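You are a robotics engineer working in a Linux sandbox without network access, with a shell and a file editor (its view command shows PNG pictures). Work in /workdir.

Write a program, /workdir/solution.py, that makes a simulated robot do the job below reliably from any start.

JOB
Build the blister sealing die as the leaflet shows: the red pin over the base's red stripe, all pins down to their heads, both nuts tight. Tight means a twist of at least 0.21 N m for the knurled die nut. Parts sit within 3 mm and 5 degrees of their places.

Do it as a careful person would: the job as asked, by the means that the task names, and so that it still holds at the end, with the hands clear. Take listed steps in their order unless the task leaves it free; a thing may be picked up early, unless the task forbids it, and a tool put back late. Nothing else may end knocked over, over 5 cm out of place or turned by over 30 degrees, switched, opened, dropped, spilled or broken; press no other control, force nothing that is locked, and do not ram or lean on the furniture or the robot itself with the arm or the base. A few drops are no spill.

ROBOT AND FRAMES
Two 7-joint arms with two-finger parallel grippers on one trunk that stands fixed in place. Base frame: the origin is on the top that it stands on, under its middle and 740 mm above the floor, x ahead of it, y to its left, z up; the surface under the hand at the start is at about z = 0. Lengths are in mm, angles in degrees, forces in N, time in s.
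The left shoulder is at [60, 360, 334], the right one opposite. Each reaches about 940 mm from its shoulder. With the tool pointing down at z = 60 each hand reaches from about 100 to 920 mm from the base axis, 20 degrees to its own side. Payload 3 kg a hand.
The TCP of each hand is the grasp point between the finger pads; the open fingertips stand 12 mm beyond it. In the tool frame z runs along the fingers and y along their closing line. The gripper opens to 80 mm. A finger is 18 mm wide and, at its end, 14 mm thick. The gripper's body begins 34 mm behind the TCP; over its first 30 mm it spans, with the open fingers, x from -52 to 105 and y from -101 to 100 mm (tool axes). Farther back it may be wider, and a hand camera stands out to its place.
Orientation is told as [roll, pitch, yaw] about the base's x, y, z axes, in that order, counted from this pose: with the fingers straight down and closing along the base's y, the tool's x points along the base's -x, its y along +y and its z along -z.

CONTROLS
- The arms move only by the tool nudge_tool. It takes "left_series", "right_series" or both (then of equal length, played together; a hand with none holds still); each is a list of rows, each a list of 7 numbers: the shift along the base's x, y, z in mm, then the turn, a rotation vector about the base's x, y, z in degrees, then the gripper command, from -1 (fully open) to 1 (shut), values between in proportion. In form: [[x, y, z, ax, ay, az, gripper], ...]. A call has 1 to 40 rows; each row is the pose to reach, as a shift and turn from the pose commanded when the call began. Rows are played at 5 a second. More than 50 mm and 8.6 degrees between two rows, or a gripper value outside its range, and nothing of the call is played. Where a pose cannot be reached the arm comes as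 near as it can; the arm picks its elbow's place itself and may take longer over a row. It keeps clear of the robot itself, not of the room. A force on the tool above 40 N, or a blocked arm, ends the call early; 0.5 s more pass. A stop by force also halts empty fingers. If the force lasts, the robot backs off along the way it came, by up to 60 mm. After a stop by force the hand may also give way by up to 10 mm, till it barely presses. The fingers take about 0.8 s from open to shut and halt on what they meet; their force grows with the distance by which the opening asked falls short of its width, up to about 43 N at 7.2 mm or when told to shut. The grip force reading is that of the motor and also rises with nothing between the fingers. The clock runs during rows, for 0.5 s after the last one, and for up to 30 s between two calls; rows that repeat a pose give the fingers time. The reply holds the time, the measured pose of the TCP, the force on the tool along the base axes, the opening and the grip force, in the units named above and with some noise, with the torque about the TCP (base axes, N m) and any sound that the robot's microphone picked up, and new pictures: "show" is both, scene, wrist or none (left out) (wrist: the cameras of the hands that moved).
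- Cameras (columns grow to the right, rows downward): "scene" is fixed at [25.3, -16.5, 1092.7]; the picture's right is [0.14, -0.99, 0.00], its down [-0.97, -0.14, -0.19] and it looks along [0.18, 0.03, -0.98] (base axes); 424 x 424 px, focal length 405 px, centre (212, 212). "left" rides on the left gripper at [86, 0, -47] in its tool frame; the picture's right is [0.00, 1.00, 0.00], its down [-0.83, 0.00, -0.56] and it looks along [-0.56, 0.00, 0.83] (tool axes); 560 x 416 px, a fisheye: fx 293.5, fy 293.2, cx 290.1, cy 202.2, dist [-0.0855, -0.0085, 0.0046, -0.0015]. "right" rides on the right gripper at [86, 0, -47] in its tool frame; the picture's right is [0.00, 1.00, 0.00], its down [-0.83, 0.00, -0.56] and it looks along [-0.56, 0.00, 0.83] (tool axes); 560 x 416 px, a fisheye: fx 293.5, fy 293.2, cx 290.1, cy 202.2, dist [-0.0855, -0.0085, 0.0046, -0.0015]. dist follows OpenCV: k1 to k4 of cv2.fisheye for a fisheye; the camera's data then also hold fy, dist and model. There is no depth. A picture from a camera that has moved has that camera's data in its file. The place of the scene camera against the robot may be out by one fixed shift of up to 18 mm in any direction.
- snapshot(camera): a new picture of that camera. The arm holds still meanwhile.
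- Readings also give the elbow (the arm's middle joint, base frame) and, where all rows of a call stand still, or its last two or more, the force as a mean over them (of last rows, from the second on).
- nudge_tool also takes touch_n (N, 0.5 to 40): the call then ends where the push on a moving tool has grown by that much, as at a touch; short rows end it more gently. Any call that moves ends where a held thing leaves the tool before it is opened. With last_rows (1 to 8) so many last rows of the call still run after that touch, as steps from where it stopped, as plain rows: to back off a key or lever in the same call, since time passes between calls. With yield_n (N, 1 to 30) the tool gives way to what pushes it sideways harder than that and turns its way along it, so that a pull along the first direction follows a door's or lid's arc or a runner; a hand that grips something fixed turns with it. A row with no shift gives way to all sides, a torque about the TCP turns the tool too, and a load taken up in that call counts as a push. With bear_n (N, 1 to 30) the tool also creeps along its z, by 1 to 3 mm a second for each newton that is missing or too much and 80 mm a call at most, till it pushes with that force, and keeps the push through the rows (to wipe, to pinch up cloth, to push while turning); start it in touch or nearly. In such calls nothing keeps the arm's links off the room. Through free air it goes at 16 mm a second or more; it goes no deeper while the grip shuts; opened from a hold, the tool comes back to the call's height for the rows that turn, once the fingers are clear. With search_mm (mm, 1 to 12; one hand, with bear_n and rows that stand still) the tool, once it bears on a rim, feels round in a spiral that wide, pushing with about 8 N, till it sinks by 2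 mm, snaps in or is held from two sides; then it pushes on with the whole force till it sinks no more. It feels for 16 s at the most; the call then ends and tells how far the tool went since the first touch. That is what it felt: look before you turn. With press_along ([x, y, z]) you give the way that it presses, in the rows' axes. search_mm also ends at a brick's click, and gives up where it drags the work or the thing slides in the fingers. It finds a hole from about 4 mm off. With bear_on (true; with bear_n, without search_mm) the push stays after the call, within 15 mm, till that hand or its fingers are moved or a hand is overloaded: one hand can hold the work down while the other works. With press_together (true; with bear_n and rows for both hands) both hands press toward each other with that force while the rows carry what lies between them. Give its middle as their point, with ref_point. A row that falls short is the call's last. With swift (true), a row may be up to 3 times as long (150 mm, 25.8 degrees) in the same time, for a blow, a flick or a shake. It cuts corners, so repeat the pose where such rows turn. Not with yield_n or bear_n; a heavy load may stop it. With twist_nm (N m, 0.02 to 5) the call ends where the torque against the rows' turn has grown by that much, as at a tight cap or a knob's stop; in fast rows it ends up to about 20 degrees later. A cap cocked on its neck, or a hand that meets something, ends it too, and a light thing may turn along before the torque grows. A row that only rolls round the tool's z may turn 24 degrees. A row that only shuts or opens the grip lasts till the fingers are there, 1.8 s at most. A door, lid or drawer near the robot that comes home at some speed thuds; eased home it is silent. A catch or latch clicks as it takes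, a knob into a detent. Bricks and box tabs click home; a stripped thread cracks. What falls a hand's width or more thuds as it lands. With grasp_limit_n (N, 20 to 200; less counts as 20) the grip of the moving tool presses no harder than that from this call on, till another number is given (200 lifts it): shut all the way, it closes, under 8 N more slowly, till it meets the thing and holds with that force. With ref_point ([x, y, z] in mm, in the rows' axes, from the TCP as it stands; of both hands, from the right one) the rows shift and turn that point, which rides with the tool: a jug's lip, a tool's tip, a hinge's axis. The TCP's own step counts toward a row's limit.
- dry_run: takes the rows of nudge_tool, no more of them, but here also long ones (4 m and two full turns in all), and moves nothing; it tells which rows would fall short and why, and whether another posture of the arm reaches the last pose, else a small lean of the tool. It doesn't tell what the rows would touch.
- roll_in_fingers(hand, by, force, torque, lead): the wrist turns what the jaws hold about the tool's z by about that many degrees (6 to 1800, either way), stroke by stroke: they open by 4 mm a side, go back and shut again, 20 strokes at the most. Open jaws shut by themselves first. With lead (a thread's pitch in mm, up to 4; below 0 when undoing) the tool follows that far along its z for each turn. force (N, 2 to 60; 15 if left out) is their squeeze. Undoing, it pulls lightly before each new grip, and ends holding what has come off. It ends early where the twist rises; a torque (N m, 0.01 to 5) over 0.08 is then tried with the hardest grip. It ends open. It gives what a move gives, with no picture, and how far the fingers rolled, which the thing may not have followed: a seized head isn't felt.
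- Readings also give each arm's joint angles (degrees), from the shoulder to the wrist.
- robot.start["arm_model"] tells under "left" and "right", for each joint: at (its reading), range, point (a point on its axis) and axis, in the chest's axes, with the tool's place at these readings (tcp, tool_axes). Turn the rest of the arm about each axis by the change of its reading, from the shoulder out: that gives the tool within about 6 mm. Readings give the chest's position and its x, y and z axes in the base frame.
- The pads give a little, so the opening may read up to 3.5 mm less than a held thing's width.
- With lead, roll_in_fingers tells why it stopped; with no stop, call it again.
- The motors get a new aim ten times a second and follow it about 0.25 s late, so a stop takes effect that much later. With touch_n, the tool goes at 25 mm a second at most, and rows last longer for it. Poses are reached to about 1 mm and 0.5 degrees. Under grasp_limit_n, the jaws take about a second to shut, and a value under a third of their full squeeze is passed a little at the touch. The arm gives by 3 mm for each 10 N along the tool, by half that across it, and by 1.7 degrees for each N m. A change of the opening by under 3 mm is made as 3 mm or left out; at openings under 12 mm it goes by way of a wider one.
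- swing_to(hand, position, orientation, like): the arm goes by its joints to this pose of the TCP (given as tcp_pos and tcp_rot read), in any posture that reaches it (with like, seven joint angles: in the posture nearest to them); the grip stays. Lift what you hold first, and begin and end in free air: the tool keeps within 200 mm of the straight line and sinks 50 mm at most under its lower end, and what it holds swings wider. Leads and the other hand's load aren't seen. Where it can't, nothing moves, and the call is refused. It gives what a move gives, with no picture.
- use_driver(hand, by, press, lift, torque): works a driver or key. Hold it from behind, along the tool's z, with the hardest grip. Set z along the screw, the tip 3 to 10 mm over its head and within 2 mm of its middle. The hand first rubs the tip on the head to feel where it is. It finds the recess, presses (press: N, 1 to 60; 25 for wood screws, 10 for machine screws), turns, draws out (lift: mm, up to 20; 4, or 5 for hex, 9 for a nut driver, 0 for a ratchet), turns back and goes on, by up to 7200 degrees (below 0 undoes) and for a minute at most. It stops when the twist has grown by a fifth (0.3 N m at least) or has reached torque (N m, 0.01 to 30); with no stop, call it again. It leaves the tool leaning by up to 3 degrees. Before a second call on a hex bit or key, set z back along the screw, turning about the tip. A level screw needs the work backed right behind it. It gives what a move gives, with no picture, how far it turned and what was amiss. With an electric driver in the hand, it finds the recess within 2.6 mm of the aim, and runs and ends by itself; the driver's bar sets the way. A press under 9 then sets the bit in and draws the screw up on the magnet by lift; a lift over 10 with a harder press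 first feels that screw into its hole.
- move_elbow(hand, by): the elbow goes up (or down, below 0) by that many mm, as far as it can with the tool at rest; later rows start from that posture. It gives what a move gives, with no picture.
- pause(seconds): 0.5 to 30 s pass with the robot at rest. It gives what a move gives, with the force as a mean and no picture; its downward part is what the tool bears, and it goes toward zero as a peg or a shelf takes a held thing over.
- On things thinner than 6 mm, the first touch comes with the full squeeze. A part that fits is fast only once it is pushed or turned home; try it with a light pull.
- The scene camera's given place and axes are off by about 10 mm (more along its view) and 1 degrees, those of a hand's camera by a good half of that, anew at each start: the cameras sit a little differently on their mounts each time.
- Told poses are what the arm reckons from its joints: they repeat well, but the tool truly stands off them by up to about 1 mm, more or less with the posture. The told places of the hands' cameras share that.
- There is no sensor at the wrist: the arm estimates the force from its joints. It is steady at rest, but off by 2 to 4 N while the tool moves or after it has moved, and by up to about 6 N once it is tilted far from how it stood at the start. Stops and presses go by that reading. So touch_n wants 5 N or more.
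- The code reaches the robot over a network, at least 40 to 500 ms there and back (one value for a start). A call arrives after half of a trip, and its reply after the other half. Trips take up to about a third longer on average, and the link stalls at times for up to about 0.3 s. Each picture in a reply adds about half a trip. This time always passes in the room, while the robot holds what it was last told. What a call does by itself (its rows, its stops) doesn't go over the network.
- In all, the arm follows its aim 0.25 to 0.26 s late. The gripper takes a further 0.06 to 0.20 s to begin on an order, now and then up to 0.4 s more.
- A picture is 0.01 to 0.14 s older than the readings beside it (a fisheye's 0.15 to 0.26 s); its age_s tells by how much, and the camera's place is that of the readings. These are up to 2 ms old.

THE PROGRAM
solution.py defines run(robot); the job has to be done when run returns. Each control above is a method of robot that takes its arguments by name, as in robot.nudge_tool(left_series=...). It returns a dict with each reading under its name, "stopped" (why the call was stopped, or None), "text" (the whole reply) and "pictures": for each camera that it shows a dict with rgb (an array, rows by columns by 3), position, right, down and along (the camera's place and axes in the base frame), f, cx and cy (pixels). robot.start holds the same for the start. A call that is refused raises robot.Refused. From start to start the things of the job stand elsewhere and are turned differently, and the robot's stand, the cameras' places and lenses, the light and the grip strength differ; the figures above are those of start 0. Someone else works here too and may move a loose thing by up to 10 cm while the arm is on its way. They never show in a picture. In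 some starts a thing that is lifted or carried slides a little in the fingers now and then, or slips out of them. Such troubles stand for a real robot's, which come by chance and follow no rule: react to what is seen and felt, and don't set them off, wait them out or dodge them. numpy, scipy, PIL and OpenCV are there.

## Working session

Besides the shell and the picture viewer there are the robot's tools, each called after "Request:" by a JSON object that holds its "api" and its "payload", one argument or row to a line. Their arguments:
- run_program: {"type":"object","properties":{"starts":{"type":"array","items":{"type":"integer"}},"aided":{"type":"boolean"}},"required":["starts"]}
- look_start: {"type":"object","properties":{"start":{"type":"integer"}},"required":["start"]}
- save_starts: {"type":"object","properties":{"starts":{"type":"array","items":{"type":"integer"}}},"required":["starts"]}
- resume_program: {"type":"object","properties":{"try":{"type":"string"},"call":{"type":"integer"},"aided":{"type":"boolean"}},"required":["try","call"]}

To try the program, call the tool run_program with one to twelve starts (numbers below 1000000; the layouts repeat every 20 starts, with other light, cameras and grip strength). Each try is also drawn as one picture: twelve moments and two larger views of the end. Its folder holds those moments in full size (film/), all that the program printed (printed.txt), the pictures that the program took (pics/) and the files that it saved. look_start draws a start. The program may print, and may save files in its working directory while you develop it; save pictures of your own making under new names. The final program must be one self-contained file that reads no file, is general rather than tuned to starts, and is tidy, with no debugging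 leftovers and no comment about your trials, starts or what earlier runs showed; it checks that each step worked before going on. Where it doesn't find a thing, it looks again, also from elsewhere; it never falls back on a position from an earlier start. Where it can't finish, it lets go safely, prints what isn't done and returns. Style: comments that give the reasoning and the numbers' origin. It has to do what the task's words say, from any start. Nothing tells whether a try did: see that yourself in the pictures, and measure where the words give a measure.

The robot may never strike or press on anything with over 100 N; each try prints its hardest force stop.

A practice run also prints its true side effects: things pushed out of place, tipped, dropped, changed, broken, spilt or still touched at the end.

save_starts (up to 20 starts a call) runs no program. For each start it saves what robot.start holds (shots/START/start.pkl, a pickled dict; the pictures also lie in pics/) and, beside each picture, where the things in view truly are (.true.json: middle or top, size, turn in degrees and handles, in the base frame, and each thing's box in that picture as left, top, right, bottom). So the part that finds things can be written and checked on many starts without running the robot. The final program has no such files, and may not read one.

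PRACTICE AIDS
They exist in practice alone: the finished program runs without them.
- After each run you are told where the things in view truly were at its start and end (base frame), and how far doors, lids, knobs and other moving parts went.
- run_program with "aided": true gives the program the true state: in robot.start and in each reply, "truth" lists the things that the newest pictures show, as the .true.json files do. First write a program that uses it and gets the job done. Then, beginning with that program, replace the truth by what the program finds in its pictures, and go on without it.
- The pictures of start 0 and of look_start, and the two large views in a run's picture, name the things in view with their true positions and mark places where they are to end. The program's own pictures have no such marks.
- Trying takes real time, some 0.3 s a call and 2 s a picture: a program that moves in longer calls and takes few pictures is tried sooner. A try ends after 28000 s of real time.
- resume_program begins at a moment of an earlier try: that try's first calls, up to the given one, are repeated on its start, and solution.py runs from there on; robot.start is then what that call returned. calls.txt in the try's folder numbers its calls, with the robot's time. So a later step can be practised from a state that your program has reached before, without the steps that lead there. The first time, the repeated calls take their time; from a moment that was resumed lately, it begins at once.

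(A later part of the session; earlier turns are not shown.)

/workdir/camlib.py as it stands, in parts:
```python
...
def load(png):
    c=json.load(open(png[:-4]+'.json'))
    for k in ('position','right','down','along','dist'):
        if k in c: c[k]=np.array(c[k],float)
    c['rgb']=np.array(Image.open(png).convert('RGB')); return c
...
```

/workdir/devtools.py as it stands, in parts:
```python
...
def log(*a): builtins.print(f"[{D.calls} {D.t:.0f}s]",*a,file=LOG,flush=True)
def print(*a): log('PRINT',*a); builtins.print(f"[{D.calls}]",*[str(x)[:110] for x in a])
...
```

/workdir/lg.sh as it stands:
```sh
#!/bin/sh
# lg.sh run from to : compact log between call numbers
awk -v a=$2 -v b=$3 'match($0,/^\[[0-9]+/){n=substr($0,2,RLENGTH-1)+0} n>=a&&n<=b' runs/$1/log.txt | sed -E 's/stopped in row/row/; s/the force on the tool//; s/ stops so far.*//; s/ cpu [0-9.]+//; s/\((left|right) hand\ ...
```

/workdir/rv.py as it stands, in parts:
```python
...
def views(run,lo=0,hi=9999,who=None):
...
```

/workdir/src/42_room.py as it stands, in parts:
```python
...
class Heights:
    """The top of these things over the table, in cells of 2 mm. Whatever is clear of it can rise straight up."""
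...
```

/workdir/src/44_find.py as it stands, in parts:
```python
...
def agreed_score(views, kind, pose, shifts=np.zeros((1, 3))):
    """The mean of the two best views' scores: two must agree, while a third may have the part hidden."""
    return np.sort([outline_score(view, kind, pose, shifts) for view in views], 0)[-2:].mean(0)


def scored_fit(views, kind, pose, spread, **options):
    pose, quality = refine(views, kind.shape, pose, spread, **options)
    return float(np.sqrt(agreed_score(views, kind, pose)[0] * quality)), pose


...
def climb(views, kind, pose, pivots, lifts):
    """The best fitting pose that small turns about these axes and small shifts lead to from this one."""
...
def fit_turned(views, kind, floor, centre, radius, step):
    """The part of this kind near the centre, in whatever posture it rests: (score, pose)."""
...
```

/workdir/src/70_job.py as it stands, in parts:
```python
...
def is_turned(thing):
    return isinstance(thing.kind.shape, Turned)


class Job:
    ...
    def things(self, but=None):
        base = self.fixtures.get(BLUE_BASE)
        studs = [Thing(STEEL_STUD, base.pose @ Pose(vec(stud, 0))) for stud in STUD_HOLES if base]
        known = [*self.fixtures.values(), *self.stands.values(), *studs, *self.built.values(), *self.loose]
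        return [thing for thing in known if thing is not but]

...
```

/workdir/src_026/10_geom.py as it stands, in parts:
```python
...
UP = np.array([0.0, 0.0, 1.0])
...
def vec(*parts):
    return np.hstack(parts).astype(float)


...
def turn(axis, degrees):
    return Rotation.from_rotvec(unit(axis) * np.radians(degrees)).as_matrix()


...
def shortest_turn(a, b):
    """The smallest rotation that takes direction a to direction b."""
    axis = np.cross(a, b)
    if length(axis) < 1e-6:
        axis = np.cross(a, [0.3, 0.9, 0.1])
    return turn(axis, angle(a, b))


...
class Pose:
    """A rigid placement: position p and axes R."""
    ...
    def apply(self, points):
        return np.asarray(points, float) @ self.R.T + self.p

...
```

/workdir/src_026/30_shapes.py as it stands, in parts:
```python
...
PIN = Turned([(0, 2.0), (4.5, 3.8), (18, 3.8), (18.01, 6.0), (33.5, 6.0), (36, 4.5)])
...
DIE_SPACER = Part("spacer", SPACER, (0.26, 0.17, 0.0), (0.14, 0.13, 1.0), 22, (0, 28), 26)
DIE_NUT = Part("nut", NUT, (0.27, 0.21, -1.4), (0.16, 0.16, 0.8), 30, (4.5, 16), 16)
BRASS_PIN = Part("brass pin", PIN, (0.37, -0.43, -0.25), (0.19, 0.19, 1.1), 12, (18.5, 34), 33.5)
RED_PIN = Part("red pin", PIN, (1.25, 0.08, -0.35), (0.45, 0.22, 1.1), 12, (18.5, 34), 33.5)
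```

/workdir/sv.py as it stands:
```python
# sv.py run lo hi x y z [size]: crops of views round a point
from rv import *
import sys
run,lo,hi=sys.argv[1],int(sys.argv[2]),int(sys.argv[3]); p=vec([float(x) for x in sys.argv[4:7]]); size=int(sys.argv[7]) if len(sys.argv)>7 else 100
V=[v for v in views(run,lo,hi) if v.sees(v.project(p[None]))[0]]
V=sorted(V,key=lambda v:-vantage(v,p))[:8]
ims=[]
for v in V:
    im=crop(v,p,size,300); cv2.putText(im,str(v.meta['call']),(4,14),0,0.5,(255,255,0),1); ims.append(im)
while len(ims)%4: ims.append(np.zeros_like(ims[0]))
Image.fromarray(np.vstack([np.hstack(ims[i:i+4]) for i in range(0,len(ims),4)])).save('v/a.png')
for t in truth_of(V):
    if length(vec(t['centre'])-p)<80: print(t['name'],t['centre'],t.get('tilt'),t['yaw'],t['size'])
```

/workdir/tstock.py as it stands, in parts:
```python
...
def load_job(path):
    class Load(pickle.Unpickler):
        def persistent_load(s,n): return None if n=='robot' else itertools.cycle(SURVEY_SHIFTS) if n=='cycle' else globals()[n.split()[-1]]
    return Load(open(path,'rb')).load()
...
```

View /workdir/v/a.png

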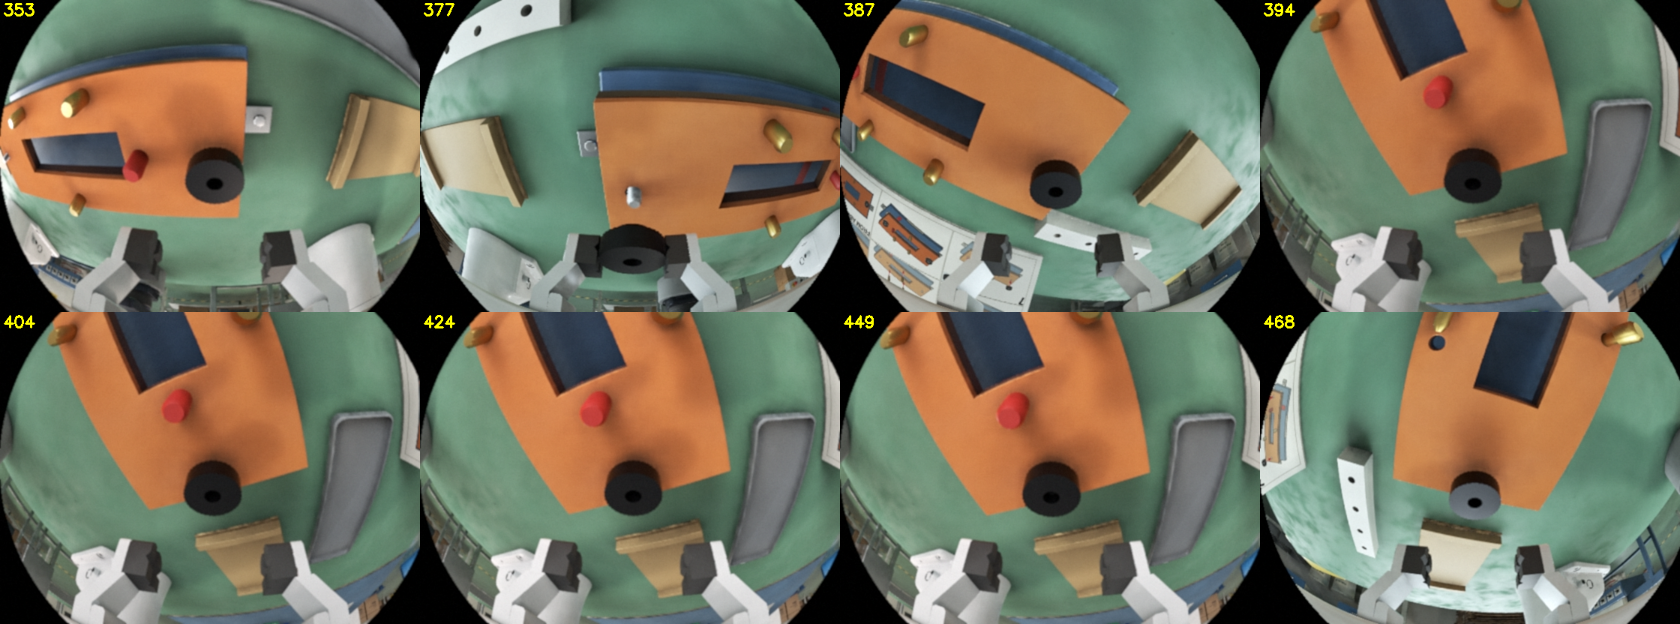

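```bash
cd /workdir && python - <<'E'
import pickle,glob,os,re
nt=0
for d in sorted(glob.glob('runs/0[12]*_start*')):
    if not os.path.exists(d+'/views.pkl') or not os.path.exists(d+'/log.txt'): continue
    txt=open(d+'/log.txt').read(); tw=[int(x) for x in re.findall(r'\[(\d+) \d+s\] takes_twist True',txt)]; nt+=len(tw)
    f=open(d+'/views.pkl','rb'); seated={}; prev=0
    while True:
        try: m=pickle.load(f)
        except Exception: break
        if 'truth' not in m: break
        P=[t for t in m['truth'] if 'pin' in t['name']]
        for t in P:
            c=t['centre']
            if abs(c[2]-55)<1.1 and t['tilt']<3: seated[(round(c[0]/4),round(c[1]/4))]=(c,m['call'])
        for t in P:
            c=t['centre']
            for k,(s,when) in list(seated.items()):
                if when<m['call'] and abs(c[0]-s[0])<30 and abs(c[1]-s[1])<30 and (c[2]>57.5 or t['tilt']>8) and not any(abs(o['centre'][0]-s[0])<3 and abs(o['centre'][1]-s[1])<3 and abs(o['centre'][2]-55)<1.5 for o in P):
                    print(d[5:],'seated until',when,'out at',m['call'],c,t['tilt'],'twists',tw,m['who'][-3:],'load',m['load'] and m['load'][0]); del seated[k]
print(nt,'nuts tightened')
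E
```

```text
024_start14 seated until 69 out at 82 [344.0, -90.0, 61.0] 3 twists [] ['install', 'place', 'carry'] load brass pin
026_start3 seated until 982 out at 1231 [344.0, -19.0, 93.0] 1 twists [] ['install', 'place', 'carry'] load brass pin
026_start3 seated until 1007 out at 1259 [345.0, 61.0, 93.0] 1 twists [] ['install', 'place', 'carry'] load brass pin
026_start3 seated until 1508 out at 1953 [344.0, -20.0, 95.0] 1 twists [] ['install', 'place', 'carry'] load brass pin
026_start3 seated until 1533 out at 2060 [345.0, 60.0, 92.0] 2 twists [] ['install', 'place', 'carry'] load brass pin
026_start6 seated until 864 out at 1416 [342.0, -119.0, 93.0] 1 twists [] ['install', 'place', 'carry'] load brass pin
026_start6 seated until 889 out at 1444 [343.0, -40.0, 93.0] 0 twists [] ['install', 'place', 'carry'] load brass pin
026_start6 seated until 1697 out at 1991 [342.0, -120.0, 92.0] 1 twists [] ['install', 'place', 'carry'] load brass pin
026_start6 seated until 1722 out at 2019 [343.0, -41.0, 93.0] 1 twists [] ['install', 'place', 'carry'] load brass pin
026_start6 seated until 2282 out at 2536 [343.0, -120.0, 93.0] 1 twists [] ['install', 'place', 'carry'] load brass pin
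026_start6 seated until 2307 out at 2564 [343.0, -39.0, 93.0] 0 twists [] ['install', 'place', 'carry'] load brass pin
026_start6 seated until 2852 out at 3207 [344.0, -39.0, 93.0] 0 twists [] ['install', 'place', 'carry'] load brass pin
026_start6 seated until 2827 out at 3235 [343.0, -118.0, 93.0] 1 twists [] ['install', 'place', 'carry'] load brass pin
027_start24 seated until 745 out at 1213 [343.0, -19.0, 95.0] 2 twists [1448, 1516] ['install', 'place', 'carry'] load brass pin
027_start24 seated until 770 out at 1245 [344.0, 60.0, 93.0] 0 twists [1448, 1516] ['install', 'place', 'carry'] load brass pin
029_start56 seated until 449 out at 468 [255.0, -35.0, 65.0] 26 twists [458, 534] ['next_action', 'tighten', 'fingers_round_nut'] load None
029_start56 seated until 449 out at 468 [342.0, -14.0, 61.0] 90 twists [458, 534] ['next_action', 'tighten', 'fingers_round_nut'] load None
48 nuts tightened
```

```bash
cd /workdir && ./lg.sh 029_start42 200 330 200 | grep -v "^\[[0-9]*\] *[lr] [0-9]\|swing\|^ *$\|^ tray\|^ rack\|^ base\|^ leaflet\|fit_seated" | head -40; echo; ./lg.sh 029_start48 398 420 200 | grep -v "swing"; echo;  ./lg.sh 029_start49 76 175 200 | grep -v "^\[[0-9]*\] *[lr] [0-9]\|swing\|^ *$\|^ tray\|^ rack\|^ base\|^ leaflet\|fit_seated" | head -50
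```

```text
[209] fit_held gasket change [0.1 0.3 -0.1] 0.1deg; world [250.2 -29.8 92.4] tilt 0.1 yaw -89.9 truth [250. -30. 91.5] tilt 0 yaw -90.0 ERR [0.2 0.2 0.9]
[213] lower gasket ok=True over seat [-0.2 -0.1 3.1]
[218] STATE next_action
[222] within_reach PLAN brass pin at [395.4 261.9 6.3] tilt 90.0 az 3 yaw -86.6 -> left cost 7.2+2.7 grasp [421.6 263.4 17.3] rpy [0. 40. 48.4] place [298.6 -59.4 64. ] rpy [0. -50. -112.5] short 6.7 
[230] within_reach PLAN brass pin at [395.6 262.2 6. ] tilt 90.0 az 6 yaw -84.4 -> left cost 6.6+2.7 grasp [421.7 264.8 17.3] rpy [-0. 40. 50.6] place [298.8 -59.1 64. ] rpy [-0. -50. -112.5] short 6.
[242] fit_held brass pin change [4.8 0.6 -1.1] 9.3deg; world [295.7 -65.2 72.8] tilt 9.4 az -113 yaw -135.5 truth [294. -68. 89.] tilt 1 yaw 131.0 ERR [0.6 0.1 1.6]
[242] PRINT the brass pin sits badly in the fingers
[242] STATE recover
[247] fit_held brass pin change [0.7 -0. -0.4] 0.3deg; world [499.3 433.2 24.2] tilt 83.5 az -90 yaw -158.8 truth [499. 416. 24.] tilt 75 yaw 174.0 ERR [0.3 -0.7 2.3]
[250] lower brass pin ok=True over seat [0.6 -0.4 1.7]
[303] find_turned brass pin 0.72@[352 -56 18]/0 0.67@[495 412 7]/90 0.66@[403 191 18]/0
[303] find_turned red pin 0.84@[86 83 18]/0
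[303] find_turned nut 0.90@[360 -315 12]/0 0.86@[363 -260 12]/0
[303] take_stock 
 brass pin [495.7 430.3 6.5] tilt 90.0 az -93 yaw -3.0
 brass pin [352. -55.9 0. ] tilt 0.0 yaw 0.0
 red pin [86.5 83.3 0.2] tilt 0.0 yaw 0.0
 nut [362.9 -259.9 4.1] tilt 0.0 yaw 0.0
 brass pin [402.9 191.1 0.4] tilt 0.0 yaw 0.0
 nut [360.5 -314.8 4.2] tilt 0.0 yaw 0.0
[303] STATE next_action
[307] within_reach PLAN brass pin at [495.7 430.3 6.5] tilt 90.0 az -93 yaw -3.0 -> left cost 3.4+2.7 grasp [494.4 404.1 17.3] rpy [0. 40. -93.] place [298.5 -59.6 64. ] rpy [0. -50. -112.5] short 6.7
[315] within_reach PLAN brass pin at [495. 430.6 6.3] tilt 90.0 az -91 yaw -1.0 -> left cost 3.2+2.0 grasp [494.4 400.4 17.3] rpy [0. 40. -91.] place [299.9 -60.1 68. ] rpy [-0. -50. -120.] short 2.7 
[326] fit_held brass pin change [-0.2 0.2 -0.2] 0.3deg; world [294.7 -69.5 75.4] tilt 0.5 yaw -30.1 truth [295. -69. 92.] tilt 1 yaw -176.0 ERR [-0.3 -0.6 1.4]
[330] lower brass pin ok=True over seat [-0. 0.7 2.7]

[398] r 20 [570.4 -251. 307.3] [0.2 0.2 47.6] F [0.2 0.4 0. ] w 42.3 
[399] r 18 [368.2 -557.7 420.2] [0.1 -0.1 0.3] F [0.5 -1.2 -0.3] w 42.3 
[401] within_reach PLAN nut at [470. 156. 0.] tilt 0.0 yaw 45.0 -> left cost 0.3+0.1 grasp [470. 156. 16.] rpy [0. 0. -75.] place [248.4 -246.6 80.2] rpy [0. 0. -44.9] short 0.0 
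[402] l 20 [484.9 232.9 178.5] [0.1 0.3 -62.6] F [1.3 0.2 -0.2] w 80.0 
[403] l 4 [469.5 155.8 130.6] [-0.1 0.2 -75. ] F [1. -1.6 1.1] w 80.0 
[406] l 2 [470.1 155.8 76.9] [-0.1 0.1 -75. ] F [-0.6 -0.4 -0.8] w 80.0 
[407] l 1 [469.7 156.6 60.2] [-0.1 0.1 -75. ] F [1.2 -0.7 0.2] w 80.0 
[410] within_reach PLAN nut at [467.8 157.9 0.1] tilt 0.0 yaw 0.0 -> left cost -0.6+0.1 grasp [467.8 157.9 16.1] rpy [0. 0. -75.] place [248.4 -246.6 80.2] rpy [0. 0. -44.9] short 0.0 
[411] l 1 [468.1 157.3 60.6] [-0.1 0.1 -75. ] F [1.8 -0.2 0.3] w 41.8 
[412] l 1 {'grasp_limit_n': 200} [468.1 157.3 60.5] [-0.1 0.1 -75. ] F [1.6 -0.5 0.4] w 41.8 
[413] l 1 [467.8 157.8 48.5] [-0.1 0.1 -75. ] F [0.7 -0.5 0.1] w 41.8 
[414] l 8 {'touch_n': 7} [467.9 157.8 15.7] [-0.1 0.1 -75. ] F [-0.1 -0.2 0.9] w 41.8 
[415] l 1 {'grasp_limit_n': 20} [467.8 157.7 15.5] [-0.1 0.1 -75. ] F [-0.4 -0.1 1.1] w 0.0 
[416] l 1 {'grasp_limit_n': 200} [467.8 157.8 15.5] [-0.1 0.1 -75. ] F [-0.2 -0.1 1. ] w 42.0 
[417] l 3 [467.1 157.9 35.6] [-0.1 0.1 -75. ] F [1.1 -1.1 -0.1] w 42.0 
[418] l 1 [467.9 158.2 60.4] [-0.1 0.1 -75. ] F [0.1 -0.6 0.8] w 42.0 
[418] PRINT the nut was not gripped
[418] STATE recover
[420] l 1 [467.7 157.9 77.5] [-0.1 0.1 -75. ] F [-1.3 -1. 0. ] w 80.0 

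[76] within_reach PLAN spacer at [418.2 -236.5 4.3] tilt 0.0 yaw 0.0 -> left cost 0.0+0.0 grasp [418.2 -236.5 30.3] rpy [0. 0. -105.] place [298.9 -197.4 38.9] rpy [0. 0. -105.4] short 0.0 
[83] within_reach PLAN spacer at [418.2 -237.4 5.1] tilt 0.0 yaw 0.0 -> left cost -0.6+0.0 grasp [418.2 -237.4 31.1] rpy [0. 0. -105.] place [298.9 -197.4 38.9] rpy [0. 0. -105.4] short 0.0 
[94] fit_held spacer change [0.3 0. -0.1] 0.0deg; world [299.3 -197.1 86.9] tilt 0.0 yaw -0.0 truth [299. -196. 100.] tilt 0 yaw -95.0 ERR [0.3 -1. 0.9]
[98] lower spacer ok=True over seat [1. -0.9 3. ]
[103] STATE next_action
[104] within_reach PLAN spacer at [421.7 -186.8 4.5] tilt 0.0 yaw 0.0 -> left cost 0.0+0.0 grasp [421.7 -186.8 30.5] rpy [0. 0. -105.] place [300.5 38.6 38.9] rpy [0. 0. -105.4] short 0.0 
[111] PRINT the spacer is not where it was seen
[111] STATE recover
[170] find_plate cavity plate [280.5 255.6 26.7] tilt 0.4 yaw -90.0 truth [280. 255. 26.] tilt 0 yaw -90.0 ERR [0.5 0.6 0.7]
[170] find_plate gasket [278.7 -414.6 22.1] tilt 0.0 yaw -90.3 truth [280. -415. 21.5] tilt 0 yaw -90.0 ERR [-1.3 0.4 0.6]
[170] find_turned spacer 0.67@[428 -217 19]/0
[170] find_turned brass pin 0.84@[461 -88 19]/0 0.67@[373 330 18]/0 0.57@[344 93 18]/0 0.29@[277 -468 16]/106 0.27@[276 -370 9]/90
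[170] find_turned red pin 0.84@[389 27 18]/0
[170] find_turned nut 0.84@[409 -341 13]/0 0.82@[413 -287 13]/0
[170] take_stock 
 red pin [388.6 26.7 0.5] tilt 0.0 yaw 0.0
 brass pin [343.8 92.9 -0.2] tilt 0.0 yaw 0.0
 spacer [427.5 -217.4 5. ] tilt 0.0 yaw 0.0
 nut [413.4 -286.8 4.7] tilt 0.0 yaw 0.0
 brass pin [461. -88.2 0.8] tilt 0.0 yaw 0.0
 nut [408.9 -341.2 5.3] tilt 0.0 yaw 0.0
 cavity plate [280.5 255.6 26.7] tilt 0.4 yaw -90.0
 gasket [278.7 -414.6 22.1] tilt 0.0 yaw -90.3
 brass pin [372.8 329.8 0.1] tilt 0.0 yaw 0.0
[170] STATE next_action
[171] within_reach PLAN spacer at [427.5 -217.4 5. ] tilt 0.0 yaw 0.0 -> right cost 0.0+0.0 grasp [427.5 -217.4 31. ] rpy [0. 0. 60.] place [299.7 38.7 38. ] rpy [0. 0. 104.9] short 0.0 
```

```bash
cd /workdir && ./lg.sh 029_start48 340 490 200 | grep -v "^\[[0-9]*\] *[lr] [0-9]\|swing\|^ *$\|^ tray\|^ rack\|^ base\|^ leaflet\|fit_seated [br]" | head -40; python sv.py 029_start48 395 412 468 157 8 160
```

```text
[346] fit_held nut change [0.2 -0.2 -0.3] 0.1deg; world [250.7 -11.1 86.5] tilt 0.4 yaw 134.9 truth [251. -11. 94.] tilt 0 yaw 52.0 ERR [-0.3 -0.2 0.5]
[351] lower nut ok=False over seat [2.8 0.6 6.8]
[358] fit_held nut change [0.5 -0. -0.5] 2.0deg; world [251. -10.6 87.2] tilt 2.0 yaw 119.9 truth [254. -11. 96.] tilt 3 yaw 58.0 ERR [-2.7 0.3 -0.8]
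[363] lower nut ok=True over seat [1.5 -1.3 -1.3]
[368] fit_seated nut n=1 0.88 off [0.7 -0.7 5.9] tilt 0.2 truth [250. -12. 70.] tilt 0 yaw -76.0 ERR [0.9 0.3 -0.8]
[368] STATE next_action
[369] within_reach PLAN nut at [385.8 -425.8 4.2] tilt 0.0 yaw 0.0 -> right cost 0.2+0.0 grasp [385.8 -425.8 20.2] rpy [0. 0. 45.] place [470. 156. 16.] rpy [0. 0. 90.] short 0.0 REST
[378] within_reach PLAN nut at [386.6 -425.2 3.5] tilt 0.0 yaw 0.0 -> right cost -0.4+0.0 grasp [386.6 -425.2 19.5] rpy [0. 0. 45.] place [470. 156. 16.] rpy [0. 0. 90.] short 0.0 REST
[390] fit_held nut change [0.4 -0.1 -0.6] 0.3deg; world [468.4 158.1 20.7] tilt 0.3 yaw 45.2 truth [468. 158. 29.] tilt 0 yaw -36.0 ERR [0.4 0.1 -0.3]
[393] lower nut ok=True over seat [-1.3 2.5 -0.1]
[396] STATE next_action
[401] within_reach PLAN nut at [470. 156. 0.] tilt 0.0 yaw 45.0 -> left cost 0.3+0.1 grasp [470. 156. 16.] rpy [0. 0. -75.] place [248.4 -246.6 80.2] rpy [0. 0. -44.9] short 0.0 
[410] within_reach PLAN nut at [467.8 157.9 0.1] tilt 0.0 yaw 0.0 -> left cost -0.6+0.1 grasp [467.8 157.9 16.1] rpy [0. 0. -75.] place [248.4 -246.6 80.2] rpy [0. 0. -44.9] short 0.0 
[418] PRINT the nut was not gripped
[418] STATE recover
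[451] fit_seated nut n=5 0.05 off [-0.2 2. -2.3] tilt 0.4 truth [250. -12. 70.] tilt 0 yaw -76.0 ERR [-1.8 -232.7 -8.1]
[479] find_turned nut 0.88@[506 123 9]/0
[479] take_stock 
 nut [506.3 122.7 0.7] tilt 0.0 yaw 0.0
[479] STATE next_action
[483] within_reach PLAN nut at [506.3 122.7 0.7] tilt 0.0 yaw 0.0 -> left cost 1.6+0.2 grasp [505.2 126.5 17.5] rpy [-0. -10. -75.] place [245.6 -243.8 81. ] rpy [0. -10. -44.9] short 0.0 
knurled die nut [507.0, 122.0, 8.0] 0 -38.0 [29.0, 29.0, 16.0]
knurled die nut [469.0, 158.0, 8.0] 0 -36.0 [29.0, 29.0, 16.0]
```

View /workdir/v/a.png

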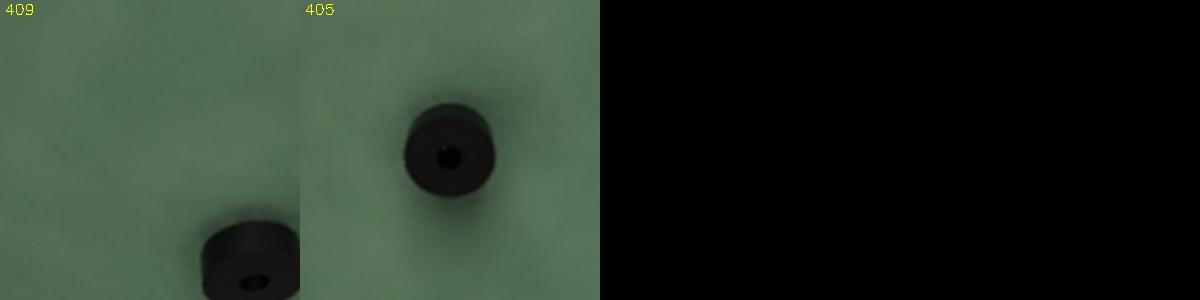

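```bash
cd /workdir && cat > t13.py <<'E'
from tstock import *
for lo,hi,st in ((607,613,606),(834,849,833)):
    V=views('029_start56',lo,hi); j=load_job(f'runs/029_start56/state_next_action_{st}.pkl'); th=j.loose[0]
    floor=Heights([o for o in j.things() if not is_turned(o)])
    for W in (V[:2],V[2:4]):
        if not W: continue
        s,p=fit_turned(W,BRASS_PIN,floor,th.middle,24,1.5); print([v.meta['call'] for v in W],round(s,2),p.apply(PIN.middle),round(p.tilt))
        q=climb(W,BRASS_PIN,th.pose,[UP,np.cross(UP,th.pose.axis+1e-6)],(-3,0,3)); s,p=scored_fit(W,BRASS_PIN,q,(3,3,2,12,12,12)); print('   from guess',round(s,2),p.apply(PIN.middle),round(p.tilt))
out=[]
for d in sorted(glob.glob('runs/02[679]_start*')):
    run=d[5:]; txt=open(d+'/log.txt').read()
    plans=[(int(m[1]),m[2],m[3],float(m[4]),m[5]) for m in re.finditer(r'\[(\d+) \d+s\] within_reach PLAN (brass pin|red pin|nut|spacer) at \[([^\]]*)\] tilt ([\d.]+)(?: az (-?\d+))?',txt)]
    V=views(run,0,9999,'close_views')
    for a,b in zip(V,V[1:]):
        if b.meta['call']-a.meta['call']>6: continue
        P=[p for p in plans if 0<p[0]-b.meta['call']<=2]
        if not P: continue
        c,nm,pos,tilt,az=P[0]; k={'brass pin':BRASS_PIN,'red pin':RED_PIN,'nut':DIE_NUT,'spacer':DIE_SPACER}[nm]
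        pose=Pose(vec([float(x) for x in pos.split()]),shortest_turn(UP,turn(UP,float(az or 0))@turn([0,1,0],tilt)@UP))
        s=[float(agreed_score([v],k,pose)[0]) for v in (a,b)]
        bad=bool(re.search(rf'\[({"|".join(str(c+i) for i in range(14))}) \d+s\] PRINT the [a-z ]+ (was not gripped|is not where)',txt))
        out.append((round(s[1],2),round(s[0],2),run,c,nm,round(tilt),bad))
out.sort(); print(len(out)); print(*out[:16],sep='\n')
E
ulimit -v 3000000; timeout 550 python t13.py
```

```text
[610, 613] 0.39 [255.79 -32.01  73.5 ] 0
   from guess 0.51 [255.11 -33.96  66.64] 21
[837, 840] 0.42 [255.26 -34.63  76.68] 173
   from guess 0.49 [255.16 -33.83  66.96] 22
[845, 849] 0.27 [247.43 -36.92  27.01] 35
   from guess 0.46 [255.08 -34.09  64.87] 26
88
(0.0, 0.87, '029_start48', 410, 'nut', 0, True)
(0.37, 0.47, '029_start56', 683, 'brass pin', 90, False)
(0.38, 0.46, '029_start51', 116, 'spacer', 0, False)
(0.4, 0.54, '029_start56', 841, 'brass pin', 173, True)
(0.45, 0.56, '029_start56', 1044, 'brass pin', 30, False)
(0.47, 0.43, '029_start42', 230, 'brass pin', 90, False)
(0.49, 0.54, '029_start56', 210, 'brass pin', 0, False)
(0.49, 0.77, '029_start53', 217, 'brass pin', 0, False)
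(0.5, 0.47, '029_start53', 114, 'spacer', 0, False)
(0.51, 0.49, '029_start46', 83, 'spacer', 0, False)
(0.51, 0.52, '029_start51', 84, 'spacer', 0, False)
(0.52, 0.53, '029_start56', 84, 'spacer', 0, False)
(0.53, 0.52, '029_start53', 84, 'spacer', 0, False)
(0.54, 0.5, '029_start57', 113, 'spacer', 0, False)
(0.55, 0.45, '029_start56', 113, 'spacer', 0, False)
(0.55, 0.46, '029_start43', 294, 'brass pin', 0, False)
```

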